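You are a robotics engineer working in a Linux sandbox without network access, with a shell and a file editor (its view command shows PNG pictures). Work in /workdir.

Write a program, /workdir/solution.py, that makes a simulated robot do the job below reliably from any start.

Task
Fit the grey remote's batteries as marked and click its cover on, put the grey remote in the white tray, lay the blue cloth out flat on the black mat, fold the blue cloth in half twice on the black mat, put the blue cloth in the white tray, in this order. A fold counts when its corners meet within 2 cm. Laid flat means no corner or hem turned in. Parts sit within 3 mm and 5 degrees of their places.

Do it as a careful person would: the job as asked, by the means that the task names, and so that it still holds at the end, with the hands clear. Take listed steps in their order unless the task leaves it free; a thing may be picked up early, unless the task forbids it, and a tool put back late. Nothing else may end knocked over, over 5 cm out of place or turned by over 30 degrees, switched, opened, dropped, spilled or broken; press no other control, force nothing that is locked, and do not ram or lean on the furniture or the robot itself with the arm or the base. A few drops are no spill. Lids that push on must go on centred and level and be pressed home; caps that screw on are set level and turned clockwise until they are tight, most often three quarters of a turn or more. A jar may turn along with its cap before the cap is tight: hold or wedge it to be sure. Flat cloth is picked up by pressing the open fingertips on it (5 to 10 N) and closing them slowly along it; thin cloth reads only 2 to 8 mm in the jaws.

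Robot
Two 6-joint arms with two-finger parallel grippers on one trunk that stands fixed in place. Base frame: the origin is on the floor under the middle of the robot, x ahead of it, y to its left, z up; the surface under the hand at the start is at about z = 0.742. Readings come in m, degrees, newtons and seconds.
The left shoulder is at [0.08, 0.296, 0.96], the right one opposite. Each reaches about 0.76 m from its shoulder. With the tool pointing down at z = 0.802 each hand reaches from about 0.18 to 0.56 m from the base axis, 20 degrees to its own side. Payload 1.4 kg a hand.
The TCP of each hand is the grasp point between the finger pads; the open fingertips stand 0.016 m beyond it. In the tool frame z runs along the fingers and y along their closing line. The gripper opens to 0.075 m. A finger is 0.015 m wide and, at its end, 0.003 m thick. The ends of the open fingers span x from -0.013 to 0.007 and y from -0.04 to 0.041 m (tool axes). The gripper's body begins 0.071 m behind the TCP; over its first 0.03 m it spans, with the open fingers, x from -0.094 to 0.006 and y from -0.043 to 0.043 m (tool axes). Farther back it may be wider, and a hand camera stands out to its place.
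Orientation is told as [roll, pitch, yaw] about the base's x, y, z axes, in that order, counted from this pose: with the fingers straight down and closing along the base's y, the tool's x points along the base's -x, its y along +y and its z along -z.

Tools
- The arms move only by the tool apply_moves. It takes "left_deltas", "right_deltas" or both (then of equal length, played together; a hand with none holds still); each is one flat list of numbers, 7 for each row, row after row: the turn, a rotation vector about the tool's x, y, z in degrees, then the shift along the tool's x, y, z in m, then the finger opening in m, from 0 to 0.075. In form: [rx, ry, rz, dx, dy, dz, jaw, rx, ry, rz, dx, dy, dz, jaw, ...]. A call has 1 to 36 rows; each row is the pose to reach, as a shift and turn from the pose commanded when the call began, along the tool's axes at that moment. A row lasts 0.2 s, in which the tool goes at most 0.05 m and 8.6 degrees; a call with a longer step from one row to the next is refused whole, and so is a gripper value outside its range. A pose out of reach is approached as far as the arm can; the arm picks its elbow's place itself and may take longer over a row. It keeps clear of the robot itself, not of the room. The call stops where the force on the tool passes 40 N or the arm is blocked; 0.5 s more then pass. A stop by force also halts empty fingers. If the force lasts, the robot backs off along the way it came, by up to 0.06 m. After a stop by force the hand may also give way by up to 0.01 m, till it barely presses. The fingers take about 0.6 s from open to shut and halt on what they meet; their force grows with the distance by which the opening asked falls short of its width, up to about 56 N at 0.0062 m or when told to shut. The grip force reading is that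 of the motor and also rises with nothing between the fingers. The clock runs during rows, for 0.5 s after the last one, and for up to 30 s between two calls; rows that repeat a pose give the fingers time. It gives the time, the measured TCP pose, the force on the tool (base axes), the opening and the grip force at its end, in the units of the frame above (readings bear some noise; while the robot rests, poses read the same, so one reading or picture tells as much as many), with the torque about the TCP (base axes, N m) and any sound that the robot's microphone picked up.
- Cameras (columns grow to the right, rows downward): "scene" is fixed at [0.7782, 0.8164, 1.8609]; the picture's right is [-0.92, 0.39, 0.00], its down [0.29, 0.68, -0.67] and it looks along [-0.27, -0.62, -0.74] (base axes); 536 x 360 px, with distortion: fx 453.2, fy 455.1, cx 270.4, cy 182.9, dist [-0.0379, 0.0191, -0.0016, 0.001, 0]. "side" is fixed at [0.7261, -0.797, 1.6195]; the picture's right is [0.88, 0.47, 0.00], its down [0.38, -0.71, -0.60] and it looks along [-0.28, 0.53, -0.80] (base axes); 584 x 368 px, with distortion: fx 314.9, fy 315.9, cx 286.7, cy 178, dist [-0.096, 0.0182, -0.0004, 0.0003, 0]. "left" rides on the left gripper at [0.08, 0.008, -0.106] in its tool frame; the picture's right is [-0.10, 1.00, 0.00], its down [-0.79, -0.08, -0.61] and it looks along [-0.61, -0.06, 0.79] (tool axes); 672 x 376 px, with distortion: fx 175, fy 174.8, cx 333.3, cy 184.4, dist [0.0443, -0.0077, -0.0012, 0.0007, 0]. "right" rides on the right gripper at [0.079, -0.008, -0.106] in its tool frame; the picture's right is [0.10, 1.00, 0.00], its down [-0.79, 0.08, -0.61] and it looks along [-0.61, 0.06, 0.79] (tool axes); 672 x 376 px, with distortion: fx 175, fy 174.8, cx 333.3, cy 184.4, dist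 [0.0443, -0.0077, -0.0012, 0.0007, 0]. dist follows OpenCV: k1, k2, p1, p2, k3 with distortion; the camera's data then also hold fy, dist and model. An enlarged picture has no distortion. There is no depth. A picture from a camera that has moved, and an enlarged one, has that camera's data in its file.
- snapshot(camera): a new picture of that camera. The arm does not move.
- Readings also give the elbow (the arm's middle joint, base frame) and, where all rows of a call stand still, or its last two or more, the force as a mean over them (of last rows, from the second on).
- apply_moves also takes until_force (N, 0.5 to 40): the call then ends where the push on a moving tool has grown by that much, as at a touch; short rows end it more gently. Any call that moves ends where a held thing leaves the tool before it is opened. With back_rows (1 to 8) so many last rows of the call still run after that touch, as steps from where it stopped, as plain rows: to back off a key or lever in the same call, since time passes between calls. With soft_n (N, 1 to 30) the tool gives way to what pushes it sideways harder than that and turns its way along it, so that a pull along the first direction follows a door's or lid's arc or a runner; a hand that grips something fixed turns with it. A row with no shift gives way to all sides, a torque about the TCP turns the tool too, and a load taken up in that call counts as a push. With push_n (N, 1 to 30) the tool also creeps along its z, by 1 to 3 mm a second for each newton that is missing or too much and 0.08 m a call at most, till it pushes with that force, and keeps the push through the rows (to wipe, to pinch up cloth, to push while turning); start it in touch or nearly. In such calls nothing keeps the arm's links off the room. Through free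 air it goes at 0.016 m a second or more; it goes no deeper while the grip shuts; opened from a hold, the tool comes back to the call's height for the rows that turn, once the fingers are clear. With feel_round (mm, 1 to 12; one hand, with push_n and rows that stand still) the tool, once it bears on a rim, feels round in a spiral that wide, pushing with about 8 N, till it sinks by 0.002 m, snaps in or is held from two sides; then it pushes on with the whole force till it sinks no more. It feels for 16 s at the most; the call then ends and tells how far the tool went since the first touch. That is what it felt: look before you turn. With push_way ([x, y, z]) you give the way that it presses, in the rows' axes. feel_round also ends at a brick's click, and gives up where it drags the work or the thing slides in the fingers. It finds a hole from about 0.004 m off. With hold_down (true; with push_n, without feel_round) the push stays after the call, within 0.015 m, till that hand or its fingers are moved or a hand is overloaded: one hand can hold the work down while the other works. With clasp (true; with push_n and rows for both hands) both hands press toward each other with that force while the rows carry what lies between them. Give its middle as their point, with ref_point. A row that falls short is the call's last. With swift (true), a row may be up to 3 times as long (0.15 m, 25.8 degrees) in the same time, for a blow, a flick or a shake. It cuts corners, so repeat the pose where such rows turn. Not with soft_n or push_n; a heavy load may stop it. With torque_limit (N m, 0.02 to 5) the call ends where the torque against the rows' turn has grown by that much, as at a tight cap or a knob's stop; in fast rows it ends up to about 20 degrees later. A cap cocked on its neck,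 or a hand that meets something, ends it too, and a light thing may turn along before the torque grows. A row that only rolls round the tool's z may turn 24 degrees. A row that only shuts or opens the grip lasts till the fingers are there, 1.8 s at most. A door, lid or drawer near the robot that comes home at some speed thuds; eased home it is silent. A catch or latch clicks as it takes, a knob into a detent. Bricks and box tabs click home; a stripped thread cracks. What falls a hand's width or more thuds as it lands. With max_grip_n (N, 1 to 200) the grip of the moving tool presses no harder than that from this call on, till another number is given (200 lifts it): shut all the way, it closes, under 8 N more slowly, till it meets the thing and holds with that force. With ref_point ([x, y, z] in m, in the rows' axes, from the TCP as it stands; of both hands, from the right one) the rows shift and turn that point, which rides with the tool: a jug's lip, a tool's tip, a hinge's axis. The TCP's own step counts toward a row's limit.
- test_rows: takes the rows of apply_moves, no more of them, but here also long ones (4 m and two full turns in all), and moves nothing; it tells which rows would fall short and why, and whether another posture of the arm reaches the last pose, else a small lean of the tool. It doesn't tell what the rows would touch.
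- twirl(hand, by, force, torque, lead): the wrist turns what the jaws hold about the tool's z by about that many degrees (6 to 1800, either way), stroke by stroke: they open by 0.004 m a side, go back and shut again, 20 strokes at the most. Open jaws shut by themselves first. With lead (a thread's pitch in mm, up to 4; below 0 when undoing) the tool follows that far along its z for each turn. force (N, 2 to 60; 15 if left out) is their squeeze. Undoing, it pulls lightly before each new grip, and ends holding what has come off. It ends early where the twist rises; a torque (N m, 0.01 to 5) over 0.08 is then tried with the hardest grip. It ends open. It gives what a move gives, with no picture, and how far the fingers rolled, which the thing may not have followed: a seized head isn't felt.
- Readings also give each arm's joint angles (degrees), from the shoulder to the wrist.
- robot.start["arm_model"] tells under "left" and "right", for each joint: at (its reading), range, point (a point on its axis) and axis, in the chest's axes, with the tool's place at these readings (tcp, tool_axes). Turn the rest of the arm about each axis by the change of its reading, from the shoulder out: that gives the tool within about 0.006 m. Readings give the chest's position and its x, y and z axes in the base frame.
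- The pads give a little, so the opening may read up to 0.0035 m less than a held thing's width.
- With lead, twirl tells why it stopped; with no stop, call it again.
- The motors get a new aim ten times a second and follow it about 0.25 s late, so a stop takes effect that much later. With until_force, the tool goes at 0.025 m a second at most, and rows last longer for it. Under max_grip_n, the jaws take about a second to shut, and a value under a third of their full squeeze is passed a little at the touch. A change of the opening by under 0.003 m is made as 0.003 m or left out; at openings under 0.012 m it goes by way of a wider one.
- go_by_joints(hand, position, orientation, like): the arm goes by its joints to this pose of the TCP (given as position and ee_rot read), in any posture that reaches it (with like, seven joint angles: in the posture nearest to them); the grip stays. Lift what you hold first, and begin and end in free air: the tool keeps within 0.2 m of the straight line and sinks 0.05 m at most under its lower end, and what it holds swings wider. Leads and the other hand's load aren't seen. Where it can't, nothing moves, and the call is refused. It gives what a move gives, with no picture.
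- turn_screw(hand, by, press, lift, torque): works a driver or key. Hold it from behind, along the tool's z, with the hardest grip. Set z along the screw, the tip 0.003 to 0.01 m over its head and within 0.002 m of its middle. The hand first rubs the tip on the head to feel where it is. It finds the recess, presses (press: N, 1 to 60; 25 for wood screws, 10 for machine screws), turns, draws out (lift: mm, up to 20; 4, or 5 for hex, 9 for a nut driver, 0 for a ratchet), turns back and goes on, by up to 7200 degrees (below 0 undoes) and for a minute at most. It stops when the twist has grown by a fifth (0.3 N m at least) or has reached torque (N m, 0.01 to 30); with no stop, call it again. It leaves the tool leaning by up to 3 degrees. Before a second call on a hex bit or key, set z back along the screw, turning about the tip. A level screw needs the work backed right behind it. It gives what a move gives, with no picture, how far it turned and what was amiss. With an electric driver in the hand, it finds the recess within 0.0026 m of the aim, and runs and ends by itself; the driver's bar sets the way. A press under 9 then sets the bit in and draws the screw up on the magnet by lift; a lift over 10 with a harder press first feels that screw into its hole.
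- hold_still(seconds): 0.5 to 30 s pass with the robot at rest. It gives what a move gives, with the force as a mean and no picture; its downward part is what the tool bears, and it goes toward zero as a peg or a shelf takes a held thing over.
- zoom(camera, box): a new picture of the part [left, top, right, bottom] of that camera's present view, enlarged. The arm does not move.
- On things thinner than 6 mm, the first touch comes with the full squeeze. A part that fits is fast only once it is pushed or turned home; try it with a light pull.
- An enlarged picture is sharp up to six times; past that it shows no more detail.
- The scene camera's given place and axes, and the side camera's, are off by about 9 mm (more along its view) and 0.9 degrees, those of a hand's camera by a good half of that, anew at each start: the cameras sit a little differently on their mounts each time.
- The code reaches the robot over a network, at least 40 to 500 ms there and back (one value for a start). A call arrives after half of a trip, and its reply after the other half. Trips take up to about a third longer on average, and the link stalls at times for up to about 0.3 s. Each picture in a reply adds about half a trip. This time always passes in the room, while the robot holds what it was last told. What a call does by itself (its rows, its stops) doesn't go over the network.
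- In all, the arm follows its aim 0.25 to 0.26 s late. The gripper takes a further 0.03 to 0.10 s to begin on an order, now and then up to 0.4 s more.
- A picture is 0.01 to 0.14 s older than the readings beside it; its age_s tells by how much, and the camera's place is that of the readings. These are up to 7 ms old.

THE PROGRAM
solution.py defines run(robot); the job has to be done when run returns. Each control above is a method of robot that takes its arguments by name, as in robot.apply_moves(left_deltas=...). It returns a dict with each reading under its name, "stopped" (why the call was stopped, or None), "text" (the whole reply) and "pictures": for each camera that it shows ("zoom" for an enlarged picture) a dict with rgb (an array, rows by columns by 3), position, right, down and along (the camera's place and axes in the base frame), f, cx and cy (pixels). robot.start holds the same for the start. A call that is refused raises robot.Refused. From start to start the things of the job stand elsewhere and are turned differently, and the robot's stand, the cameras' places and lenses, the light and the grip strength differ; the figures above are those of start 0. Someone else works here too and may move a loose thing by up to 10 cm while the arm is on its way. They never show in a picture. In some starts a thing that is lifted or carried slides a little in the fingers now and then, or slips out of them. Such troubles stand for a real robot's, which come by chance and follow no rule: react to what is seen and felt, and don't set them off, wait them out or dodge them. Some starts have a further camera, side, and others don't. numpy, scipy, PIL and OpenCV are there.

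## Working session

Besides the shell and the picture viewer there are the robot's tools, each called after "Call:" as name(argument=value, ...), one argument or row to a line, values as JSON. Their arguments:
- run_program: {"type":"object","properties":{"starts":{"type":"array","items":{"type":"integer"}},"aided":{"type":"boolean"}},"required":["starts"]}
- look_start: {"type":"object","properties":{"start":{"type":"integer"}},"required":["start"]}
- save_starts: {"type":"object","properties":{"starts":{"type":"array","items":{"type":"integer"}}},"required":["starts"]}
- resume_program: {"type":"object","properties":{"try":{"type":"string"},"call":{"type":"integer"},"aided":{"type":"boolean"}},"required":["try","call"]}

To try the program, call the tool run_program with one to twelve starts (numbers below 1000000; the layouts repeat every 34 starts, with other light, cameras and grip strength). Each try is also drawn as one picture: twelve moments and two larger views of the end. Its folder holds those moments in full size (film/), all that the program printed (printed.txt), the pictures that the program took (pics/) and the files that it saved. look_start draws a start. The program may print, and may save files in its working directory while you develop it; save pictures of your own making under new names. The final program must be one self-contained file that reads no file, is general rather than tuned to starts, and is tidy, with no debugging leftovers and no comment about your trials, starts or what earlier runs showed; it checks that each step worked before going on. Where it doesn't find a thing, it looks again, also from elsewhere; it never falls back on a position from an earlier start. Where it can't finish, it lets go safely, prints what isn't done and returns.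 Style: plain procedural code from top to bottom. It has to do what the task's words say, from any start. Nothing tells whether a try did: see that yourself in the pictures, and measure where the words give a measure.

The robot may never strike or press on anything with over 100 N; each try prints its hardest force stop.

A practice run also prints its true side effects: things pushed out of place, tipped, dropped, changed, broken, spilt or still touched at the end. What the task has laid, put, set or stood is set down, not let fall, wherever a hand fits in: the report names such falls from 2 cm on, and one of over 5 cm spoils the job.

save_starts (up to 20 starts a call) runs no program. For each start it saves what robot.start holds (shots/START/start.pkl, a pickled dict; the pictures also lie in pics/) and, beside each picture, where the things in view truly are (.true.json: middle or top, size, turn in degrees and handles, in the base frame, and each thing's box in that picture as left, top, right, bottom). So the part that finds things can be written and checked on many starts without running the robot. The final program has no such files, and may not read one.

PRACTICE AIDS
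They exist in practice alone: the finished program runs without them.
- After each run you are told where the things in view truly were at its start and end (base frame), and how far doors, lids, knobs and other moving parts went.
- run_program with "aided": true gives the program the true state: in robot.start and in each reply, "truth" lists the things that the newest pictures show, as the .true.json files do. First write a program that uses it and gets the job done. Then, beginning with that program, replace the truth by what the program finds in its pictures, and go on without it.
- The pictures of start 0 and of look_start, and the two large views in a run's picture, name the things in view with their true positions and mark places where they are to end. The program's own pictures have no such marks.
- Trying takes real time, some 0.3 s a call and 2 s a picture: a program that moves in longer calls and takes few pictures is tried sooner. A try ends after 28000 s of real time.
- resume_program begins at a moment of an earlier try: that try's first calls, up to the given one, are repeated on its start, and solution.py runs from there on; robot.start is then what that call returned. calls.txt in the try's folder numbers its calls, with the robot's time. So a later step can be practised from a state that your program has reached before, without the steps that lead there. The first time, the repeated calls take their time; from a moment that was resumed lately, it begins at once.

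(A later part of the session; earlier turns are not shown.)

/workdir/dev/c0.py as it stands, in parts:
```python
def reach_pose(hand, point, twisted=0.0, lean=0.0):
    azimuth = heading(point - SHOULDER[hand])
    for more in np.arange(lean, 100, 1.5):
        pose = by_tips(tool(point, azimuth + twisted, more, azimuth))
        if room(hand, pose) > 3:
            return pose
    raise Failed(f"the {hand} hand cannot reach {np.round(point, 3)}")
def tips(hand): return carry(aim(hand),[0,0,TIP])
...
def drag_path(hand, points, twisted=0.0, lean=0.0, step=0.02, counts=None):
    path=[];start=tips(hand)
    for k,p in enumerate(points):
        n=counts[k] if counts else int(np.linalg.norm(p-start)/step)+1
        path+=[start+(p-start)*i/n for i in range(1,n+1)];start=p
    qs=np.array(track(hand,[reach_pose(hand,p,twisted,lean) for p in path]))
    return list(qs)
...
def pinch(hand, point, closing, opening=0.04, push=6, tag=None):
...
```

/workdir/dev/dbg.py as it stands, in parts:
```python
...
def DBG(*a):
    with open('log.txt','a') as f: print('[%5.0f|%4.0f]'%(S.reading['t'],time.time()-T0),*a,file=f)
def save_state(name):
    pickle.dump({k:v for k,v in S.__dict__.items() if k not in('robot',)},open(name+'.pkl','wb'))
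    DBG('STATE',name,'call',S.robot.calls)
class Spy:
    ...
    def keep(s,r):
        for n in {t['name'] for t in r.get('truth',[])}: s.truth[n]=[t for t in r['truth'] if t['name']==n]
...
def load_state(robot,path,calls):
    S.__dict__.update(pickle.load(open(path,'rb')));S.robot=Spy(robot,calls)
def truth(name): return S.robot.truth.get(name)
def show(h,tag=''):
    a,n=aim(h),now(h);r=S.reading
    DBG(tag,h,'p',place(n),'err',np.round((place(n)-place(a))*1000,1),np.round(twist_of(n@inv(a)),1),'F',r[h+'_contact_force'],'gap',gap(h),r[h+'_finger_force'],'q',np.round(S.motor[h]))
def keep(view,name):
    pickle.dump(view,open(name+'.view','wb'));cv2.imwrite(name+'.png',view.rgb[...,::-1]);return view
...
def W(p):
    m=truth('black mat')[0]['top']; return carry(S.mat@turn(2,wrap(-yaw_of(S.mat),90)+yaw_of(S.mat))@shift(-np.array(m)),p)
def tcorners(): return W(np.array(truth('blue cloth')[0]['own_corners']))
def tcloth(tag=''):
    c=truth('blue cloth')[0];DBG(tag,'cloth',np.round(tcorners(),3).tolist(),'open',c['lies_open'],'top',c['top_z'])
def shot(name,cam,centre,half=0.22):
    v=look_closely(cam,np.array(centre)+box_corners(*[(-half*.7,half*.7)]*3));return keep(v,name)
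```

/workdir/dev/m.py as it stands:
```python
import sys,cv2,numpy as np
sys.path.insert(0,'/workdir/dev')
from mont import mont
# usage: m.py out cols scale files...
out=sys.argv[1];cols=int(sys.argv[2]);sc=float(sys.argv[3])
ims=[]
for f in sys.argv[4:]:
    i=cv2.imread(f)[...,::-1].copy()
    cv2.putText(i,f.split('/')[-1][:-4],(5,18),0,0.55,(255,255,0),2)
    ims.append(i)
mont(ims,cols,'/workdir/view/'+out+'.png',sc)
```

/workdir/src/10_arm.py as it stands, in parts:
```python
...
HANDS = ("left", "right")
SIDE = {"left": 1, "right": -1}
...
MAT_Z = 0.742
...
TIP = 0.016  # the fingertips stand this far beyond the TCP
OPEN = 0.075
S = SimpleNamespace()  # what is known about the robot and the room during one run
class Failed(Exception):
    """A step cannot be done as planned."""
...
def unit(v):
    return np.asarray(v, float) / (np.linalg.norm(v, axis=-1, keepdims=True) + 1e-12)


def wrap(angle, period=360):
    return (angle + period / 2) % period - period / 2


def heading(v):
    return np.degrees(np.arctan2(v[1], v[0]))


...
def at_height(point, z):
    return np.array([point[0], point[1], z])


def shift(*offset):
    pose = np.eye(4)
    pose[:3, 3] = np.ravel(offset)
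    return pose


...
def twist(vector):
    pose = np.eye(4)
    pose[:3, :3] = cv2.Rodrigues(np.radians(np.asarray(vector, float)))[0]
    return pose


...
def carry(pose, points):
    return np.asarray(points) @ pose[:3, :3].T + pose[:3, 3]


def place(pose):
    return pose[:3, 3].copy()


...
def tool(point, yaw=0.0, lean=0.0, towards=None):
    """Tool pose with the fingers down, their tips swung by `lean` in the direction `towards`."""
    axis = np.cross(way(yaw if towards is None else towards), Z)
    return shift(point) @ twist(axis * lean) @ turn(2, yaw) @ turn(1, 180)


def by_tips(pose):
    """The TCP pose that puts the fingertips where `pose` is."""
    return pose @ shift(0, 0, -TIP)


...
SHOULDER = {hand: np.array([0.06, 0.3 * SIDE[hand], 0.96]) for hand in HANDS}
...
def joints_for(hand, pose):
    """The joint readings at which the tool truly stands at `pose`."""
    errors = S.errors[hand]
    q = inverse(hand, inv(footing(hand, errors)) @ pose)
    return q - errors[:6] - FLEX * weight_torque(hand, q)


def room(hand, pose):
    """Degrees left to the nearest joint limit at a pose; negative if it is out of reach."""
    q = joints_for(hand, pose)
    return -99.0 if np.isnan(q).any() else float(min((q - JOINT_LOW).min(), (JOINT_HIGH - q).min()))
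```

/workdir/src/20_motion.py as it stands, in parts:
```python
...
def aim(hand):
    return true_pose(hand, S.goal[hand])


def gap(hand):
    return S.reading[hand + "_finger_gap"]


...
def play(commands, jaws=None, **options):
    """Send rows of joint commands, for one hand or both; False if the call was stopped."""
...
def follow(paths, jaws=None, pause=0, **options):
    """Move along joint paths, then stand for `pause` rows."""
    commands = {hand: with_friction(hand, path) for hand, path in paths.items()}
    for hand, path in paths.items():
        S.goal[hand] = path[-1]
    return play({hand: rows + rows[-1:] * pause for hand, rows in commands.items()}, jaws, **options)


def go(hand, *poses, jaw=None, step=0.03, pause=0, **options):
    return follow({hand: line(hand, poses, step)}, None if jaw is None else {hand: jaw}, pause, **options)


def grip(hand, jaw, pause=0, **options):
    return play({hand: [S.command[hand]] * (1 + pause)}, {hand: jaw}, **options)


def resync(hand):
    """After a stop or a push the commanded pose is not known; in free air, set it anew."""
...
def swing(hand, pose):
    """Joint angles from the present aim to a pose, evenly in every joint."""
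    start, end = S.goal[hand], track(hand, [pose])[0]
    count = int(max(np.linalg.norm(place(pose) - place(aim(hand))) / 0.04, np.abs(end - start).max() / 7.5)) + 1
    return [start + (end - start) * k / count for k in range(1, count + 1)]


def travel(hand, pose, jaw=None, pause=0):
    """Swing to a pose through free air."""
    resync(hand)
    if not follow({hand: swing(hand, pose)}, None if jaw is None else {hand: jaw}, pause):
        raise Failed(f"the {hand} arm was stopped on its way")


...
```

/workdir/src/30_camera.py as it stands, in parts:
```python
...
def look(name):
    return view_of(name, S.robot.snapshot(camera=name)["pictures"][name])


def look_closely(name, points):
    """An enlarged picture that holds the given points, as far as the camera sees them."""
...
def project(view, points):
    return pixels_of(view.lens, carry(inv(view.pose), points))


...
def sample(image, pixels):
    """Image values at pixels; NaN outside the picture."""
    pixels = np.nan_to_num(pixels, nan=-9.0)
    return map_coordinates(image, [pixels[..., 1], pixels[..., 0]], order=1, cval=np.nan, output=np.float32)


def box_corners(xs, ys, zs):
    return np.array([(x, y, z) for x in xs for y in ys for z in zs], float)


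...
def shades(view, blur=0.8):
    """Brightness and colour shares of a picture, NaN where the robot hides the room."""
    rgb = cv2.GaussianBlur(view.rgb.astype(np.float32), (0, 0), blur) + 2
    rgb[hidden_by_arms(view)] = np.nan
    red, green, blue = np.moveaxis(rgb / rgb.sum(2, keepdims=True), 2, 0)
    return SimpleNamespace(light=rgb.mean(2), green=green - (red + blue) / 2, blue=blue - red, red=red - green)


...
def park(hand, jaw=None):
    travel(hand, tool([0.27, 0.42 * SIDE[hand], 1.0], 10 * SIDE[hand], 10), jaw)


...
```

```bash
cd /workdir; cat src/30_camera.py; cat dev/dbg.py dev/c0.py dev/e6.py; cat dev/b.sh dev/v.sh
```

```text
# ---------------------------------------------------------------- cameras

def lens_of(picture):
    matrix = np.array([[picture["f"], 0, picture["cx"]], [0, picture.get("fy") or picture["f"], picture["cy"]], [0, 0, 1]])
    distortion = np.zeros(5) if picture.get("dist") is None else np.array(picture["dist"], float)
    return SimpleNamespace(matrix=matrix, distortion=distortion, size=np.array(picture["rgb"].shape[1::-1]))


def given_pose(picture):
    u, _, v = np.linalg.svd(np.column_stack([picture["right"], picture["down"], picture["along"]]))
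    pose = shift(picture["position"])
    pose[:3, :3] = u @ v
    return pose


def mount(hand, errors=None):
    """The camera's true pose in the tool frame."""
    errors = S.errors[hand] if errors is None else errors
    return shift(errors[12:15] / 1000) @ twist(errors[15:18]) @ S.mount[hand]


def camera(name):
    """A view without a picture: where a camera now stands, and its lens."""
    pose = now(name) @ mount(name) if name in HANDS else S.fixed[name]
    return SimpleNamespace(name=name, pose=pose, lens=S.lens[name])


def view_of(name, picture):
    if name in HANDS:
        note_joints(name, given_pose(picture) @ inv(S.mount[name]))
    view = camera(name)
    view.rgb, view.lens = picture["rgb"], lens_of(picture)
    view.arms = {hand: (S.link[hand].copy(), gap(hand)) for hand in HANDS}
    return view


def look(name):
    return view_of(name, S.robot.snapshot(camera=name)["pictures"][name])


def look_closely(name, points):
    """An enlarged picture that holds the given points, as far as the camera sees them."""
    view = camera(name)
    pixels = project(view, points)
    pixels = np.clip(pixels[np.isfinite(pixels[:, 0])], 0, view.lens.size)
    if not len(pixels):
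        return look(name)
    low, high = pixels.min(0), pixels.max(0)
    half = view.lens.size / 2 * np.clip(((high - low + 2) / view.lens.size).max(), 1 / 6, 1)
    if half[0] > view.lens.size[0] / 2.4:
        return look(name)
    middle = np.clip((low + high) / 2, half, view.lens.size - half)
    box = [int(round(v)) for v in (*(middle - half), *(middle + half))]
    return view_of(name, S.robot.zoom(camera=name, box=box)["pictures"]["zoom"])


def pixels_of(lens, local):
    """Pixels of points given in the camera's own axes; NaN far outside its field."""
    depth = np.where(local[..., 2] > 0.35 * np.linalg.norm(local, axis=-1), local[..., 2], np.nan)
    x, y = local[..., 0] / depth, local[..., 1] / depth
    k1, k2, p1, p2, k3 = lens.distortion
    r2 = x * x + y * y
    scale = 1 + r2 * (k1 + r2 * (k2 + r2 * k3))
    x, y = x * scale + 2 * p1 * x * y + p2 * (r2 + 2 * x * x), y * scale + p1 * (r2 + 2 * y * y) + 2 * p2 * x * y
    return np.stack([lens.matrix[0, 0] * x + lens.matrix[0, 2], lens.matrix[1, 1] * y + lens.matrix[1, 2]], -1)


def project(view, points):
    return pixels_of(view.lens, carry(inv(view.pose), points))


def rays(view, pixels):
    flat = cv2.undistortPoints(np.asarray(pixels, float).reshape(-1, 1, 2), view.lens.matrix, view.lens.distortion)[:, 0]
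    return unit(np.column_stack([flat, np.ones(len(flat))]) @ view.pose[:3, :3].T)


def on_plane(view, pixels, z):
    along = rays(view, pixels)
    return place(view.pose) + along * ((z - view.pose[2, 3]) / along[:, 2:])


def sample(image, pixels):
    """Image values at pixels; NaN outside the picture."""
    pixels = np.nan_to_num(pixels, nan=-9.0)
    return map_coordinates(image, [pixels[..., 1], pixels[..., 0]], order=1, cval=np.nan, output=np.float32)


def box_corners(xs, ys, zs):
    return np.array([(x, y, z) for x in xs for y in ys for z in zs], float)


def gripper_hulls(opening):
    """Convex pieces, in the tool frame, that enclose the fingers and the gripper's body."""
    fingers = [np.vstack([box_corners((-0.009, 0.008), (side * (opening / 2 - 0.001), side * (opening / 2 + 0.005)), [TIP + 0.001]),
                          box_corners((-0.075, 0.01), (side * (opening / 2 - 0.002), side * (opening / 2 + 0.04)), [-0.06])])
               for side in (-1, 1)]
    return fingers + [box_corners((-0.096, 0.008), (-0.05, 0.05), (-0.05, -0.2))]


def hidden_by_arms(view):
    """Mask of the pixels that the grippers and arms may cover."""
    mask = np.zeros(view.rgb.shape[:2], np.uint8)
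    for hand, (q, opening) in view.arms.items():
        pose = true_pose(hand, q)
        hulls = [carry(pose, hull) for hull in gripper_hulls(opening)]
        if hand != view.name:
            ball = box_corners(*[(-0.035, 0.035)] * 3)
            joints = chain(hand, q)[1]
            hulls += [np.vstack([ball + a, ball + b]) for a, b in zip(joints[:4], joints[1:5])]
            hulls.append(carry(pose, box_corners((0, 0.1), (-0.02, 0.02), (-0.09, -0.14))))
        for hull in hulls:
            mixed = (hull[:, None, None] + (hull[None, :, None] - hull[:, None, None]) * np.linspace(0, 0.5, 5)[:, None])
            pixels = project(view, mixed.reshape(-1, 3))
            pixels = pixels[np.isfinite(pixels[:, 0])]
            if len(pixels) > 2:
                cv2.fillConvexPoly(mask, cv2.convexHull(np.round(pixels).astype(np.int32)), 1)
    return mask > 0


def shades(view, blur=0.8):
    """Brightness and colour shares of a picture, NaN where the robot hides the room."""
    rgb = cv2.GaussianBlur(view.rgb.astype(np.float32), (0, 0), blur) + 2
    rgb[hidden_by_arms(view)] = np.nan
    red, green, blue = np.moveaxis(rgb / rgb.sum(2, keepdims=True), 2, 0)
    return SimpleNamespace(light=rgb.mean(2), green=green - (red + blue) / 2, blue=blue - red, red=red - green)


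def outline(size_x, size_y, count, margin=0.03):
    """Points along the edges of a centred rectangle, and the outward direction at each."""
    along = np.linspace(margin - 0.5, 0.5 - margin, count)
    points, outward = [], []
    for direction in (X, Y, -X, -Y):
        points.append((direction / 2 + np.outer(along, np.cross(Z, direction))) * [size_x, size_y, 0])
        outward.append(np.tile(direction, (count, 1)))
    return np.vstack(points), np.vstack(outward)


def find_edges(view, image, pose, points, outward, reach):
    """Where the image rises most steeply across each model edge, within `reach` pixels."""
    middle = project(view, carry(pose, points))
    along = unit(project(view, carry(pose, points + 0.001 * np.cross(Z, outward))) - middle)
    normal = along[:, ::-1] * [1, -1]
    normal *= np.sign(((project(view, carry(pose, points + 0.001 * outward)) - middle) * normal).sum(1))[:, None]
    offsets = np.arange(-reach - 2, reach + 2.1, 0.5)
    profile = sample(image, middle[:, None] + offsets[:, None] * normal[:, None])
    slope = np.nan_to_num(profile[:, 4:] - profile[:, :-4])
    best = slope.argmax(1)
    near = np.abs(np.arange(slope.shape[1]) - best[:, None]) < 5
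    weight = np.clip(slope - 0.6 * slope.max(1, keepdims=True), 0, None) * near
    offset = (weight * offsets[2:-2]).sum(1) / (weight.sum(1) + 1e-9)
    strength = np.where((best > 0) & (best < slope.shape[1] - 1), slope.max(1), 0)
    return middle + offset[:, None] * normal, normal, strength


def edge_misses(view, pose, points, found, normal):
    return np.nan_to_num(((project(view, carry(pose, points)) - found) * normal).sum(1))


# ---------------------------------------------------------------- calibration on the mat

ERROR_MEAN = np.r_[0, 0, 0.2, -1, 0, 0, -4, 0, -0.5, 0, -0.85, 0, np.zeros(6)]
ERROR_SPREAD = np.r_[0.4, 0.4, 0.4, 2.2, 2.2, 2.2, 20, 20, 4, 0.3, 0.4, 1, 4, 4, 4, 0.3, 0.3, 0.3]
MAT_EDGE, MAT_OUT = outline(MAT_SIZE, MAT_SIZE, 60)


def mat_contrast(view, green, pose, band=0.014):
    """How well a mat at `pose` shows as a colourless square within the green top."""
    outer = sample(green, project(view, carry(pose, MAT_EDGE + band * MAT_OUT)))
    inner = sample(green, project(view, carry(pose, MAT_EDGE - band * MAT_OUT)))
    return np.nansum(np.clip(outer, 0, 0.07) - np.clip(inner, 0, 0.07))


def mat_edges(view, seen, pose, reach):
    image = seen.green if reach > 4 else np.log(seen.light)
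    found, normal, strength = find_edges(view, image, pose, MAT_EDGE, MAT_OUT, reach)
    good = (strength > 0) & (sample(seen.green, found + 3 * normal) > 0.045) & (np.abs(sample(seen.green, found - 3 * normal)) < 0.035)
    return MAT_EDGE[good], found[good], normal[good]


def pose_from_mat(view, reaches=(10, 5, 2.5, 2.5)):
    """The camera pose at which the mat's edges fit the picture, and how firmly they fix it; None if they don't."""
    seen, step = shades(view), np.zeros(6)
    trial = SimpleNamespace(lens=view.lens, pose=view.pose)

    def misses(step):
        trial.pose = view.pose @ nudge(step)
        return np.r_[edge_misses(trial, S.mat, *edges), step / [50, 50, 50, 10, 10, 10]]

    for reach in reaches:
        trial.pose = view.pose @ nudge(step)
        edges = mat_edges(trial, seen, S.mat, reach)
        if len(edges[0]) < 50:
            return None
        fit = least_squares(misses, step, loss="cauchy", f_scale=reach / 8)
        step = fit.x
    if np.median(np.abs(fit.fun)) > 0.3:
        return None
    spread = np.linalg.inv(fit.jac.T @ fit.jac) * 0.3 ** 2 + np.diag([0.3, 0.3, 0.3, 0.06, 0.06, 0.06]) ** 2
    return view.pose @ nudge(step), np.linalg.cholesky(np.linalg.inv(spread)).T


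def find_mat(views):
    """Search the table for the mat in the fixed cameras' pictures, then correct their poses by it."""
    cell = 0.005
    xs, ys = np.arange(0, 1.0, cell), np.arange(-0.7, 0.7, cell)
    grid = np.stack([*np.meshgrid(xs, ys), np.full((len(ys), len(xs)), MAT_Z)], -1)
    green = sum(np.nan_to_num(np.clip(sample(shades(view).green, project(view, grid)), 0, 0.07) - 0.035) for view in views)
    best = (-np.inf, None)
    for yaw in range(-45, 45, 3):
        kernel = np.zeros((131, 131), np.float32)
        for size, value in ((MAT_SIZE + 0.05, 1), (MAT_SIZE, -1), (MAT_SIZE - 0.05, -0.15)):
            corners = cv2.boxPoints(((65, 65), (size / cell, size / cell), yaw))
            cv2.fillConvexPoly(kernel, np.round(corners).astype(np.int32), value)
        _, score, _, (i, j) = cv2.minMaxLoc(cv2.filter2D(green, -1, kernel, borderType=cv2.BORDER_CONSTANT))
        if score > best[0]:
            best = (score, shift(xs[i], ys[j], MAT_Z) @ turn(2, yaw))
    S.mat = best[1]
    for reach in (10, 5):
        edges = [(view, mat_edges(view, shades(view), S.mat, reach)) for view in views]
        fit = least_squares(lambda v: np.concatenate([v / 99] + [edge_misses(view, S.mat @ nudge([*v[:2], 0, 0, 0, v[2]]), *found)
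                                                               for view, found in edges]), np.zeros(3), loss="soft_l1", f_scale=3)
        S.mat = S.mat @ nudge([*fit.x[:2], 0, 0, 0, fit.x[2]])
    fits = {view.name: pose_from_mat(view) for view in views}
    S.fixed.update({name: fit[0] for name, fit in fits.items() if fit})
    return any(fits.values())


def park(hand, jaw=None):
    travel(hand, tool([0.27, 0.42 * SIDE[hand], 1.0], 10 * SIDE[hand], 10), jaw)


def calibration_poses(hand):
    """Poses of very unlike attitudes, each placed so that the hand's camera sees much of the mat."""
    side, edge = SIDE[hand], carry(S.mat, MAT_EDGE[::4])
    towards = heading(place(S.mat) - SHOULDER[hand])
    spots = box_corners(np.arange(0.3, 0.56, 0.06), side * np.arange(-0.12, 0.25, 0.06), (0.89, 0.94, 1.0))

    def edges_in_view(pose):
        trial = SimpleNamespace(lens=S.lens[hand], pose=pose @ mount(hand))
        pixels = project(trial, edge) / trial.lens.size
        inside = (np.abs(pixels - 0.5) < 0.47).all(1) & ((pixels[:, 1] < 0.42) | (np.abs(pixels[:, 0] - 0.5) > 0.24))
        return np.sqrt(inside.reshape(4, -1).sum(1)).sum()

    for twisted, lean, sideways in ((0, 10, 0), (-45, 20, 15), (-90, -15, -15), (-40, -25, 0),
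                                    (0, -20, -25), (45, -15, 20), (90, 0, -10), (20, 25, 0)):
        attitude = turn(2, towards + side * twisted) @ turn(0, side * sideways) @ tool([0, 0, 0], 0, lean)
        poses = [pose for pose in (shift(spot) @ attitude for spot in spots) if room(hand, pose) > 6]
        if poses:
            yield max(poses, key=edges_in_view)


def calibrate(hand):
    """Fit the arm's joint offsets and its mount and camera errors to several views of the mat."""
    sightings = []

    def misses(errors):
        parts = [(errors - ERROR_MEAN) / ERROR_SPREAD]
        for q, pose, weight in sightings:
            off = inv(pose) @ true_pose(hand, q, errors) @ mount(hand, errors)
            parts.append(weight @ np.r_[place(off) * 1000, twist_of(off)])
        return np.concatenate(parts)

    for pose in list(calibration_poses(hand)):
        travel(hand, pose, pause=3)
        view = look(hand)
        if not sightings:
            green, q, start = shades(view, 2).green, S.link[hand], view.pose
            guesses = [true_pose(hand, q + np.r_[0, 0, 0, offset]) @ mount(hand) for offset in box_corners(*[range(-6, 7, 2)] * 3)]
            view.pose = max(guesses, key=lambda guess: mat_contrast(SimpleNamespace(lens=view.lens, pose=guess), green, S.mat))
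        fit = pose_from_mat(view)
        if fit:
            sightings.append((S.link[hand].copy(), *fit))
            S.errors[hand] = least_squares(misses, S.errors[hand], loss="soft_l1", f_scale=2, x_scale=ERROR_SPREAD, max_nfev=12).x
    DBG('calib', hand, len(sightings), np.round(S.errors[hand], 2), np.round(np.abs(misses(S.errors[hand])[18:]).reshape(-1, 6).max(1), 1))
    if len(sightings) < 3:
        raise Failed(f"the {hand} camera could not be calibrated on the mat")


def get_bearings():
    for hand in HANDS:
        resync(hand)
    follow({hand: swing(hand, tool([0.27, 0.42 * SIDE[hand], 1.0], 10 * SIDE[hand], 10)) for hand in HANDS}, pause=2)
    if not find_mat([look(name) for name in S.fixed]):
        raise Failed("the black mat was not found")
    for hand in ("right", "left"):
        calibrate(hand)
        park(hand)


# ---- development helpers
import pickle, time, os, sys, traceback
np.set_printoptions(precision=4,suppress=True,linewidth=170)
T0=time.time()
def DBG(*a):
    with open('log.txt','a') as f: print('[%5.0f|%4.0f]'%(S.reading['t'],time.time()-T0),*a,file=f)
def save_state(name):
    pickle.dump({k:v for k,v in S.__dict__.items() if k not in('robot',)},open(name+'.pkl','wb'))
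    DBG('STATE',name,'call',S.robot.calls)
class Spy:
    def __init__(s,robot,calls=0): s.r=robot;s.calls=calls;s.start=robot.start;s.Refused=robot.Refused;s.last=robot.start;s.truth={}; s.keep(robot.start)
    def keep(s,r):
        for n in {t['name'] for t in r.get('truth',[])}: s.truth[n]=[t for t in r['truth'] if t['name']==n]
    def __getattr__(s,n):
        def f(**k):
            s.calls+=1;r=getattr(s.r,n)(**k);s.last=r;s.keep(r)
            if n not in('snapshot','zoom','test_rows'):
                ex=[l for l in r['text'].split('\n') if not l.startswith(('t:','left_','right_','chest','left joints','right joints'))]
                if ex: DBG('   >> call',s.calls,ex)
            return r
        return f
def load_state(robot,path,calls):
    S.__dict__.update(pickle.load(open(path,'rb')));S.robot=Spy(robot,calls)
def truth(name): return S.robot.truth.get(name)
def show(h,tag=''):
    a,n=aim(h),now(h);r=S.reading
    DBG(tag,h,'p',place(n),'err',np.round((place(n)-place(a))*1000,1),np.round(twist_of(n@inv(a)),1),'F',r[h+'_contact_force'],'gap',gap(h),r[h+'_finger_force'],'q',np.round(S.motor[h]))
def keep(view,name):
    pickle.dump(view,open(name+'.view','wb'));cv2.imwrite(name+'.png',view.rgb[...,::-1]);return view
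def guard(f):
    def run(robot):
        try: f(robot)
        except Exception: DBG(traceback.format_exc())
    return run
def W(p):
    m=truth('black mat')[0]['top']; return carry(S.mat@turn(2,wrap(-yaw_of(S.mat),90)+yaw_of(S.mat))@shift(-np.array(m)),p)
def tcorners(): return W(np.array(truth('blue cloth')[0]['own_corners']))
def tcloth(tag=''):
    c=truth('blue cloth')[0];DBG(tag,'cloth',np.round(tcorners(),3).tolist(),'open',c['lies_open'],'top',c['top_z'])
def shot(name,cam,centre,half=0.22):
    v=look_closely(cam,np.array(centre)+box_corners(*[(-half*.7,half*.7)]*3));return keep(v,name)
def reach_pose(hand, point, twisted=0.0, lean=0.0):
    azimuth = heading(point - SHOULDER[hand])
    for more in np.arange(lean, 100, 1.5):
        pose = by_tips(tool(point, azimuth + twisted, more, azimuth))
        if room(hand, pose) > 3:
            return pose
    raise Failed(f"the {hand} hand cannot reach {np.round(point, 3)}")
def tips(hand): return carry(aim(hand),[0,0,TIP])
def twist_now(hand): return SIDE[hand]*0+np.clip(-S.goal[hand][5]*-1,-100,100)
def drag_path(hand, points, twisted=0.0, lean=0.0, step=0.02, counts=None):
    path=[];start=tips(hand)
    for k,p in enumerate(points):
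        n=counts[k] if counts else int(np.linalg.norm(p-start)/step)+1
        path+=[start+(p-start)*i/n for i in range(1,n+1)];start=p
    qs=np.array(track(hand,[reach_pose(hand,p,twisted,lean) for p in path]))
    return list(qs)
def pinch_pose(hand, point, closing):
    best=None
    for lean in range(0,42,3):
      for off in (0,10,-10,20,-20,30,-30,45,-45,60,-60,75,-75,90):
        for yaw in (closing+90+off,closing-90+off):
            pose=by_tips(tool(point,yaw,lean))
            cost=lean+abs(off)*0.5+abs(wrap(yaw-heading(point-SHOULDER[hand])))*0.05
            if (best is None or cost<best[0]) and room(hand,pose)>3 and room(hand,shift(0,0,0.05)@pose)>1: best=(cost,pose)
    if best is None: raise Failed('no pinch pose')
    return best[1]
def pinch(hand, point, closing, opening=0.04, push=6, tag=None):
    pose=pinch_pose(hand,at_height(point,MAT_Z+0.002),closing)
    travel(hand,shift(0,0,0.05)@pose,opening)
    go(hand,shift(0,0,0.004)@pose,step=0.015,pause=1)
    if tag: keep(look(hand),tag+'a')
    play({hand:[S.command[hand]]*4},push_n=push);show(hand,'pushed')
    play({hand:[S.command[hand]]*10},{hand:list(np.linspace(opening,0,9))},push_n=push);show(hand,'closed')
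    if tag: keep(look(hand),tag+'b')
    go(hand,shift(0,0,0.045)@aim(hand));resync(hand);show(hand,'lifted')
    if tag: keep(look(hand),tag+'c')
    return pose
@guard
def run(robot):
    robot=Spy(robot);begin(robot);get_bearings()
    save_state('cal')
    m=place(S.mat);h='left';c=W(truth('blue cloth')[0]['centre'])
    p=reach_pose(h,at_height(c-[0.02,0,0],0.755));travel(h,shift(0,0,0.09)@p);go(h,p);grip(h,0);show(h)
    follow({h:drag_path(h,[at_height(tips(h),1.05),at_height(m+[0,-0.12,0],1.03)],step=0.03)},pause=3)
    follow({h:drag_path(h,[at_height(m+[0,-0.12,0],0.97),at_height(m+[0,0.11,0],0.77),at_height(m+[0,0.16,0],0.755)],step=0.02)})
    grip(h,0.05);go(h,shift(0,0,0.08)@aim(h));park(h);shot('a1','scene',m);tcloth()
    save_state('laid')
    C=tcorners();k=C[:,1].argmin();c=W(truth('blue cloth')[0]['centre']);d=unit(at_height(c-C[k],0))
    h='right';pinch(h,C[k]+0.02*d,heading(d)+90,tag='p')
    follow({h:drag_path(h,[at_height(m,1.0),at_height(m,1.19)],step=0.03)},pause=5);show(h)
    shot('a2','scene',at_height(m,0.98),0.3);shot('a3','side',at_height(m,0.98),0.3);tcloth();keep(look('left'),'a4')
    save_state('hang')
    follow({h:drag_path(h,[at_height(m+[0,0.2,0],1.17),at_height(m+[0,-0.15,0],0.79),at_height(m+[0,-0.2,0],0.75)],step=0.025)})
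    grip(h,0.04);go(h,shift(0,0,0.08)@aim(h));park(h);shot('a5','scene',m);tcloth()
#!/bin/bash
cd /workdir; cat "$@" > solution.py; python3 -m py_compile solution.py
#!/bin/bash
# v.sh glob cols scale : log + montage of last run(s)
cd /workdir; date; N=$(ls -d runs/*|tail -1|cut -c1-8); for R in $(ls -d $N*); do echo $R; cat $R/log.txt | cut -c1-${W:-220} | tail -${T:-60}; done
if [ -n "$1" ]; then python3 dev/m.py a ${2:-3} ${3:-0.8} $(ls $N*/$1.png | grep -v film.png); fi
```

```bash
cd /workdir; cat > dev/e6.py <<'EOF'
@guard
def run(robot):
    load_state(robot,'/workdir/runs/010_start1/cal.pkl',35); look('scene')
    m=place(S.mat);h='left';c=W(truth('blue cloth')[0]['centre']);DBG(m,c,truth('blue cloth'))
    p=at_height(c-[0.02,0,0],0.755);travel(h,reach_pose(h,p+0.1*Z));follow({h:drag_path(h,[p])});grip(h,0);show(h)
    follow({h:drag_path(h,[at_height(tips(h),1.05),at_height(m+[0,-0.12,0],1.03)],step=0.03)},pause=3)
    shot('a0','scene',at_height(m,0.9),0.3)
    follow({h:drag_path(h,[at_height(m+[0,-0.12,0],0.97),at_height(m+[0,0.11,0],0.77),at_height(m+[0,0.16,0],0.755)],step=0.02)})
    grip(h,0.05);go(h,shift(0,0,0.08)@aim(h));park(h);shot('a1','scene',m);tcloth()
    save_state('laid')
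    C=tcorners();k=C[:,1].argmin();c=W(truth('blue cloth')[0]['centre']);d=unit(at_height(c-C[k],0))
    h='right';pinch(h,C[k]+0.02*d,heading(d)+90,tag='p')
    follow({h:drag_path(h,[at_height(m,1.0),at_height(m,1.19)],step=0.03)},pause=5);show(h)
    shot('a2','scene',at_height(m,0.98),0.3);shot('a3','side',at_height(m,0.98),0.3);tcloth();keep(look('left'),'a4')
    save_state('hang')
    follow({h:drag_path(h,[at_height(m+[0,0.2,0],1.17),at_height(m+[0,-0.15,0],0.79),at_height(m+[0,-0.2,0],0.75)],step=0.025)})
    grip(h,0.04);go(h,shift(0,0,0.08)@aim(h));park(h);shot('a5','scene',m);tcloth()
EOF
dev/b.sh src/[123]*.py dev/dbg.py dev/c0.py dev/e6.py; tail -3 runs/010_start1/calls.txt; grep -n "STATE" runs/010_start1/log.txt
```

```text
33 62.8 s apply_moves
34 62.8 s snapshot
35 66.0 s apply_moves
3:[   66|  66] STATE cal call 35
```

Call:
resume_program(
  try="runs/010_start1",
  call=35,
  aided=true,
)

```text
start 1: the program ran to its end; ended at 131 s after 29 calls; force stops 0; side effects: none; picture: runs/011_start1/film.png
truly, at the start (base frame, m): grey remote middle [0.362, 0.299, 0.751], turned -94.0 degrees; red battery middle [0.269, 0.489, 0.747], turned 28.0 degrees; red battery middle [0.223, 0.281, 0.747], turned -67.0 degrees; battery cover middle [0.288, 0.243, 0.746], turned -81.0 degrees; white tray top [0.485, -0.418, 0.744], turned -67.0 degrees; blue cloth middle [0.549, 0.351, 0.757], its own corners [[0.447, 0.368, 0.741], [0.49, 0.269, 0.741], [0.627, 0.377, 0.741], [0.498, 0.445, 0.747]], 30% lying open; black mat top [0.436, -0.03, 0.742], turned -90.0 degrees; battery rest middle [0.269, 0.35, 0.745], turned -90.0 degrees
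truly, at the end (base frame, m): grey remote middle [0.362, 0.299, 0.751], turned -94.0 degrees; red battery middle [0.269, 0.489, 0.747], turned 28.0 degrees; red battery middle [0.223, 0.281, 0.747], turned -67.0 degrees; battery cover middle [0.288, 0.243, 0.746], turned -81.0 degrees; white tray top [0.485, -0.418, 0.744], turned -67.0 degrees; blue cloth middle [0.464, -0.06, 0.754], its own corners [[0.512, 0.106, 0.743], [0.458, -0.039, 0.743], [0.43, -0.25, 0.761], [0.468, -0.016, 0.743]], 42% lying open; black mat top [0.436, -0.03, 0.742], turned -90.0 degrees; battery rest middle [0.269, 0.35, 0.745], turned -90.0 degrees; white tray middle [0.485, -0.418, 0.752], turned -67.0 degrees; round lens middle [0.286, -0.705, 0.758], turned -90.0 degrees; round lens middle [0.336, -0.705, 0.758], turned -90.0 degrees; round lens middle [0.286, -0.745, 0.758], turned -90.0 degrees; round lens middle [0.336, -0.745, 0.758], turned -90.0 degrees
```

```bash
cd /workdir; W=330 dev/v.sh '[ap]*' 3 0.8
```

```text
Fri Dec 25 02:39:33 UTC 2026
runs/011_start1
[   66|  54] [ 0.4375 -0.0475  0.742 ] [0.5522 0.333  0.757 ] [{'name': 'blue cloth', 'centre': [0.549, 0.351, 0.757], 'corners': [[0.678, 0.351, 0.75], [0.638, 0.41, 0.744], [0.434, 0.369, 0.755], [0.464, 0.275, 0.75]], 'top_z': 0.797, 'own_corners': [[0.447, 0.368, 0.741], [0.49, 0.269, 0.741], [0.627, 0.377, 0.741], [0.498, 0
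[   76|  76]  left p [0.5299 0.3321 0.7682] err [-2.4 -0.9 -2.9] [-0.1  0.5  0.1] F [0.1, -0.4, 2.1] gap 0.0038 7.2 q [-6. 72. 39. 71. 88. -3.]
[   94| 127]  cloth [[0.365, 0.093, 0.746], [0.426, -0.005, 0.743], [0.456, -0.123, 0.75], [0.455, -0.06, 0.743]] open 0.31 top 0.792
[   94| 127] STATE laid call 46
[  102| 134] pushed right p [ 0.4535 -0.102   0.76  ] err [0. 0. 0.] [ 0.  0. -0.] F [-0.5, 0.9, 5.2] gap 0.04 0.1 q [ 34.  57.  71.  53.  90. -65.]
[  110| 154] closed right p [ 0.4662 -0.0993  0.7592] err [0. 0. 0.] [-0.  0. -0.] F [-2.7, -1.5, 8.7] gap 0.0032 5.3 q [ 33.  57.  71.  50.  91. -65.]
[  113| 162] lifted right p [ 0.4664 -0.0985  0.8053] err [0.1 0.8 1.1] [ 0.3 -0.  -0.2] F [-0.4, 0.2, -1.4] gap 0.0023 56.2 q [ 34.  53.  68.  57.  91. -65.]
[  119| 178]  right p [ 0.4266 -0.0571  1.1959] err [-0.8 -2.8 -4.5] [-0.8  0.9  0.3] F [-4.1, -3.1, -3.9] gap 0.0023 55.6 q [36. 28. 25. 79. 91. -2.]
[  119| 180]  cloth [[0.515, -0.018, 0.847], [0.458, -0.083, 0.994], [0.421, -0.06, 1.185], [0.477, -0.067, 0.961]] open 0.11 top 1.223
[  119| 181] STATE hang call 59
[  131| 206]  cloth [[0.514, 0.088, 0.743], [0.459, -0.057, 0.743], [0.43, -0.267, 0.761], [0.47, -0.034, 0.743]] open 0.42 top 0.776
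```

View /workdir/view/a.png

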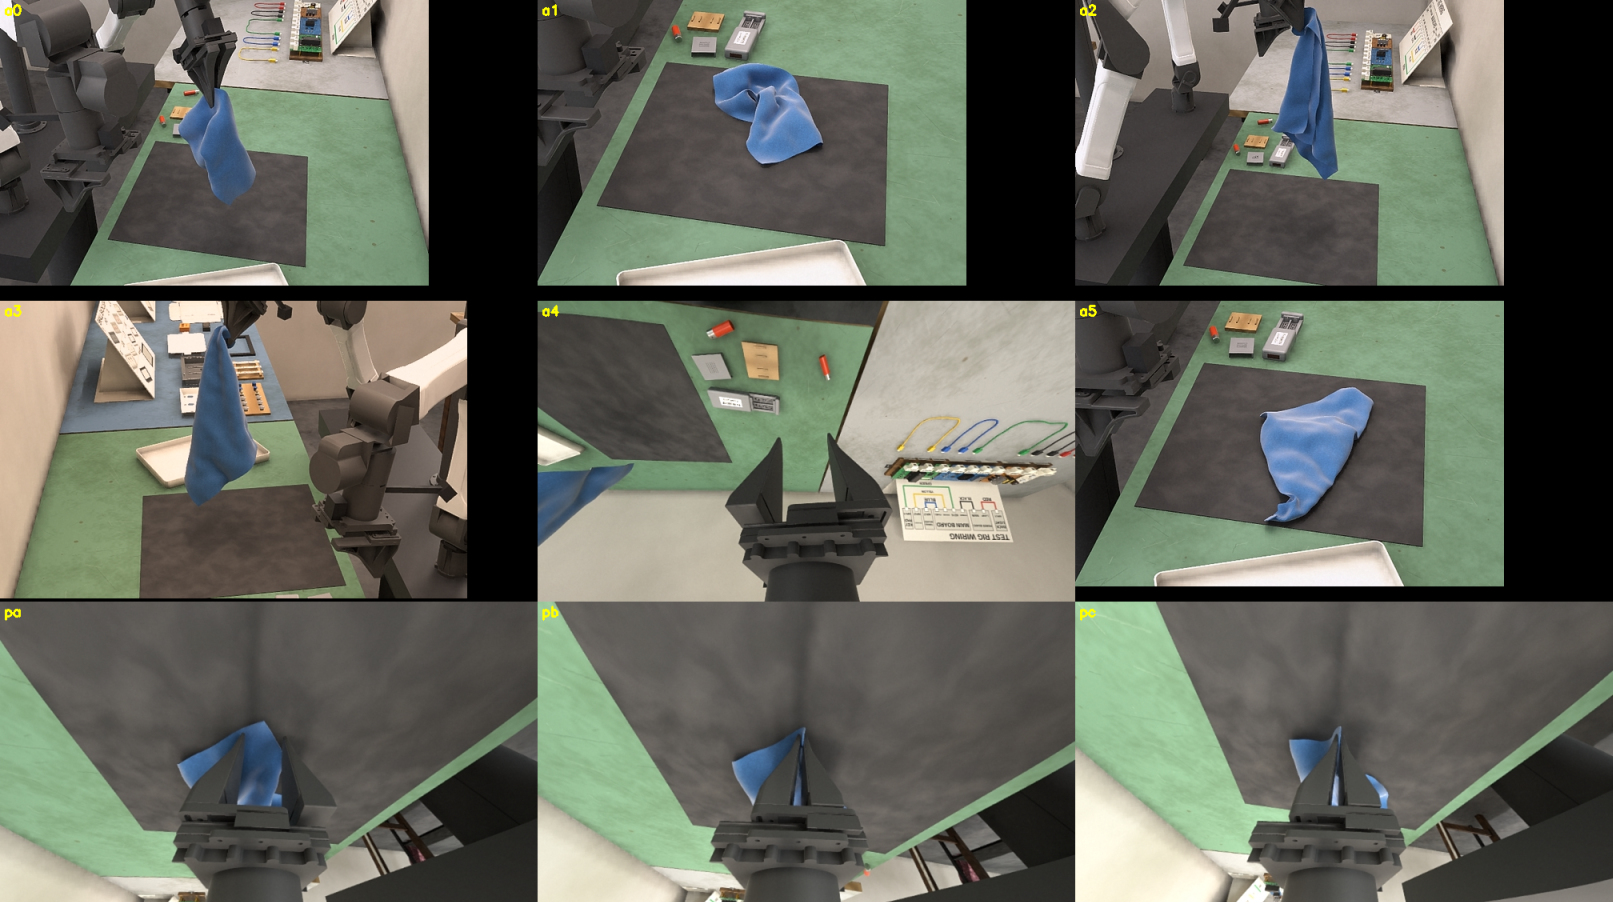

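```bash
cd /workdir; python3 - <<'EOF'
import json,glob
for s in range(34):
    f=sorted(glob.glob(f'shots/{s}/**/*scene*.true.json',recursive=True))
    d=json.load(open(f[0]))
    things=d if isinstance(d,list) else d.get('things',d)
    for t in things:
        if t['name']=='blue cloth':
            if s<2: print(t)
            print(s,t.get('size'),t.get('lies_open'),t['top_z'],end=' | ')
EOF
```

```text
{'name': 'blue cloth', 'centre': [0.645, 0.296, 0.763], 'corners': [[0.732, 0.347, 0.747], [0.549, 0.357, 0.741], [0.558, 0.257, 0.741], [0.688, 0.22, 0.741]], 'top_z': 0.81, 'own_corners': [[0.549, 0.357, 0.741], [0.558, 0.257, 0.741], [0.701, 0.225, 0.746], [0.655, 0.39, 0.741]], 'lies_open': 0.23, 'box': [217, 287, 292, 353]}
0 None 0.23 0.81 | {'name': 'blue cloth', 'centre': [0.549, 0.351, 0.757], 'corners': [[0.678, 0.351, 0.75], [0.638, 0.41, 0.744], [0.434, 0.369, 0.755], [0.464, 0.275, 0.75]], 'top_z': 0.797, 'own_corners': [[0.447, 0.368, 0.741], [0.49, 0.269, 0.741], [0.627, 0.377, 0.741], [0.498, 0.445, 0.747]], 'lies_open': 0.3, 'box': [310, 94, 372, 120]}
1 None 0.3 0.797 | 2 None 0.26 0.798 | 3 None 0.25 0.798 | 4 None 0.25 0.798 | 5 None 0.24 0.803 | 6 None 0.22 0.818 | 7 None 0.25 0.803 | 8 None 0.26 0.798 | 9 None 0.21 0.835 | 10 None 0.2 0.821 | 11 None 0.23 0.8 | 12 None 0.25 0.8 | 13 None 0.26 0.797 | 14 None 0.25 0.798 | 15 None 0.26 0.803 | 16 None 0.26 0.801 | 17 None 0.27 0.799 | 18 None 0.24 0.796 | 19 None 0.24 0.803 | 20 None 0.2 0.843 | 21 None 0.25 0.81 | 22 None 0.3 0.798 | 23 None 0.27 0.806 | 24 None 0.23 0.801 | 25 None 0.29 0.8 | 26 None 0.21 0.84 | 27 None 0.27 0.801 | 28 None 0.22 0.805 | 29 None 0.25 0.805 | 30 None 0.22 0.805 | 31 None 0.21 0.824 | 32 None 0.26 0.799 | 33 None 0.24 0.801 | 
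```

```bash
cd /workdir
cat > dev/c0.py <<'EOF'
CLOTH = 0.30
CELL = 0.002

def table_grid(centre, half, cell, z):
    steps = np.arange(-half, half, cell)
    return np.stack([*np.meshgrid(centre[0] + steps, centre[1] + steps), np.full((len(steps),) * 2, z)], -1)

def watch_pose(hand):
    point = np.array([0.29, np.clip(S.mat[1, 3] + 0.2 * SIDE[hand], -0.4, 0.4), 1.03])
    return reach_pose(hand, point, heading(place(S.mat) - point) * 0.7, 15)

def stand_back(hands=HANDS):
    for hand in hands:
        resync(hand)
    follow({hand: swing(hand, watch_pose(hand)) for hand in hands}, {hand: OPEN for hand in hands}, pause=2)

def survey(centre, half=0.3, tag=None):
    grid = table_grid(centre, half, CELL, MAT_Z + 0.002)
    rim = centre + box_corners((-half * 0.85, half * 0.85), (-half * 0.85, half * 0.85), (0,))
    views = [look_closely(name, rim) if name in S.fixed else look(name) for name in S.lens]
    if tag:
        pickle.dump((views, centre, half, tcorners() if truth('blue cloth') else None), open(tag + '.sv', 'wb'))
    cloth = footprint(views, grid)
    if tag: draw_survey(cloth, views, grid, tag)
    return cloth

def footprint(views, grid):
    maps = np.array([sample(shades(view, 0.6).blue, project(view, grid)) for view in views])
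    least = np.where(np.isnan(maps), 1, maps).min(0) * (np.isfinite(maps).sum(0) > 0)
    count, labels, stats, _ = cv2.connectedComponentsWithStats((least > 0.11).astype(np.uint8))
    mask = labels == 1 + stats[1:, 4].argmax()
    contour = max(cv2.findContours(mask.astype(np.uint8), cv2.RETR_EXTERNAL, cv2.CHAIN_APPROX_NONE)[0], key=len)[::-1, 0]
    rim = grid[contour[:, 1], contour[:, 0]]
    rim = (np.roll(rim, 1, 0) + 2 * rim + np.roll(rim, -1, 0)) / 4
    length = np.r_[0, np.cumsum(np.linalg.norm(np.diff(np.vstack([rim, rim[:1]]), axis=0), axis=1))]
    rim = np.column_stack([np.interp(np.arange(0, length[-1], CELL), length[:-1], rim[:, k], period=length[-1]) for k in range(3)])
    loose = (np.nan_to_num(maps).max(0) > 0.11) & ~mask
    return SimpleNamespace(mask=mask, rim=rim, grid=grid, loose=loose, area=mask.sum() * CELL ** 2 / CLOTH ** 2, middle=grid[mask].mean(0), tips=vertices(rim, grid, loose))

def vertices(rim, grid, loose):
    ahead, behind = unit(np.roll(rim, -10, 0) - rim), unit(np.roll(rim, 10, 0) - rim)
    bend = 180 - np.degrees(np.arctan2(np.cross(ahead, behind)[:, 2], (ahead * behind).sum(1))) % 360
    found = []
    for k in np.flatnonzero(bend > 25):
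        if bend[k] < np.take(bend, range(k - 10, k + 11), mode="wrap").max() or any(abs(k - v.index) < 5 for v in found):
            continue
        near, far = np.take(rim, [k + 4, k - 4], 0, mode="wrap"), np.take(rim, [k + 16, k - 16], 0, mode="wrap")
        sides = unit(far - near)
        angle = np.degrees(np.arccos(np.clip(sides[0] @ sides[1], -1, 1)))
        along = np.linalg.lstsq(np.column_stack([sides[0], -sides[1]]), near[1] - near[0], rcond=None)[0]
        apex = near[0] + along[0] * sides[0]
        raised = loose[np.linalg.norm(grid - rim[k], axis=-1) < 0.025].mean()
        found.append(SimpleNamespace(index=k, point=rim[k], inward=unit(ahead[k] + behind[k]), angle=angle, blunt=np.linalg.norm(apex - rim[k]), raised=raised))
    return found

def draw_survey(cloth, views, grid, tag):
    tops = [np.nan_to_num(np.stack([sample(v.rgb[..., k].astype(np.float32), project(v, grid)) for k in (2, 1, 0)], -1)).astype(np.uint8) for v in views]
    im = cv2.resize(tops[[v.name for v in views].index('scene')], None, fx=1.5, fy=1.5)
    px = lambda p: tuple(np.round((p[:2] - grid[0, 0, :2]) / CELL * 1.5).astype(int).tolist())
    for p in cloth.rim[::2]: cv2.circle(im, px(p), 0, (255, 255, 255), -1)
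    if truth('blue cloth'):
        for p in tcorners(): cv2.circle(im, px(p), 4, (0, 0, 255), 1)
    for k, v in enumerate(cloth.tips): cv2.circle(im, px(v.point), 2, (0, 255, 255), -1)
    im = np.ascontiguousarray(im.transpose(1, 0, 2)[::-1, ::-1])
    for k, v in enumerate(cloth.tips):
        x, y = px(v.point - 0.02 * v.inward); cv2.putText(im, str(k), (im.shape[1] - y - 4, im.shape[0] - x + 4), 0, 0.45, (0, 255, 255), 1)
    cv2.putText(im, '%.2f' % cloth.area, (5, im.shape[0] - 8), 0, 0.6, (255, 255, 255), 1)
    cv2.imwrite(tag + '.png', im)
    cv2.imwrite('v' + tag + '.png', np.hstack([t.transpose(1, 0, 2)[::-1, ::-1] for t in tops]))
    DBG(tag, 'area %.2f' % cloth.area, [(k, np.round(v.point[:2], 3).tolist(), round(v.angle), round(v.blunt * 1000, 1), round(v.raised, 2)) for k, v in enumerate(cloth.tips)])

def reach_pose(hand, point, yaw=None, lean=0.0):
    azimuth = heading(point - SHOULDER[hand])
    yaw = azimuth + (0 if yaw is None else np.clip(wrap(yaw - azimuth), -100, 100))
    for coarse in np.arange(lean, 105, 6):
        if room(hand, by_tips(tool(point, yaw, coarse, azimuth))) > 6:
            poses = (by_tips(tool(point, yaw, fine, azimuth)) for fine in np.arange(max(coarse - 5, lean), coarse + 0.1))
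            return next(pose for pose in poses if room(hand, pose) > 6)
    raise Failed(f"the {hand} hand cannot reach {np.round(point, 3)}")

def tips(hand): return carry(aim(hand), [0, 0, TIP])
def hand_yaw(hand):
    pose = aim(hand)
    axis = np.cross(pose[:3, 2], -Z)
    upright = twist(unit(axis) * np.degrees(np.arccos(np.clip(-pose[2, 2], -1, 1)))) @ pose
    return heading(-upright[:3, 0])

def lead(routes, step=0.025, pause=0, jaws=None, **options):
    """Lead the fingertips of one hand or both through (point, yaw) stations, in step with each other."""
    last = {hand: (tips(hand), hand_yaw(hand)) for hand in routes}
    paths = {hand: [] for hand in routes}
    for stations in zip(*routes.values()):
        goal = {hand: (point, last[hand][1] if yaw is None else yaw) for hand, (point, yaw) in zip(routes, stations)}
        count = int(max(np.linalg.norm(goal[hand][0] - last[hand][0]) for hand in routes) / step) + 1
        for hand in routes:
            (a, yaw_a), (b, yaw_b) = last[hand], goal[hand]
            azimuth = heading(a - SHOULDER[hand])
            turned = wrap(yaw_b - azimuth) - wrap(yaw_a - azimuth)
            paths[hand] += [joints_for(hand, reach_pose(hand, a + (b - a) * k / count, yaw_a + turned * k / count)) for k in range(1, count + 1)]
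        last = goal
    return follow(paths, jaws, pause, **options)

def pinch_pose(hand, point, yaw, weight=0.3):
    best = None
    azimuth = heading(point - SHOULDER[hand])
    for trial in azimuth + np.arange(-100, 101, 10):
        for lean in range(0, 42, 3):
            pose = by_tips(tool(point, trial, lean))
            if room(hand, pose) > 5:
                cost = lean + weight * abs(wrap(trial - yaw))
                if best is None or cost < best[0]: best = (cost, pose)
                break
    if best is None: raise Failed('no pinch pose')
    return best[1]

def pinch(hand, pose, opening=0.04, push=6, tag=None, lift=0.03):
    point = carry(pose, [0, 0, TIP]); yaw = heading(np.cross(pose[:3, 1], Z))
    travel(hand, reach_pose(hand, point + 0.07 * Z, yaw), opening)
    go(hand, shift(0, 0, 0.003) @ pose, step=0.015, pause=1)
    if tag: keep(look(hand), tag + 'a')
    play({hand: [S.command[hand]] * 4}, push_n=push); show(hand, 'pushed')
    play({hand: [S.command[hand]] * 10}, {hand: list(np.linspace(opening, 0, 9))}, push_n=push); show(hand, 'closed')
    go(hand, shift(0, 0, 0.015 + lift) @ aim(hand)); resync(hand); show(hand, 'lifted')
    if tag: keep(look(hand), tag + 'c')
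    return gap(hand)

def pinch_vertex(hand, v, yaw, inset=0.02, **k):
    return pinch(hand, pinch_pose(hand, at_height(v.point + inset * v.inward, MAT_Z + 0.002), yaw), **k)
EOF
cat > dev/e7.py <<'EOF'
@guard
def run(robot):
    load_state(robot,'/workdir/runs/011_start1/hang.pkl',59); look('scene')
    m=place(S.mat);h='right'
    lead({h:[(at_height(m+[0,0.2,0],1.17),None),(at_height(m+[0,-0.13,0],0.80),None),(at_height(m+[0,-0.19,0],0.755),None)]})
    grip(h,0.04);go(h,shift(0,0,0.08)@aim(h));stand_back();c=survey(m,tag='s1');tcloth()
    save_state('kite')
EOF
dev/b.sh src/[123]*.py dev/dbg.py dev/c0.py dev/e7.py
```

```text
(no output)
```

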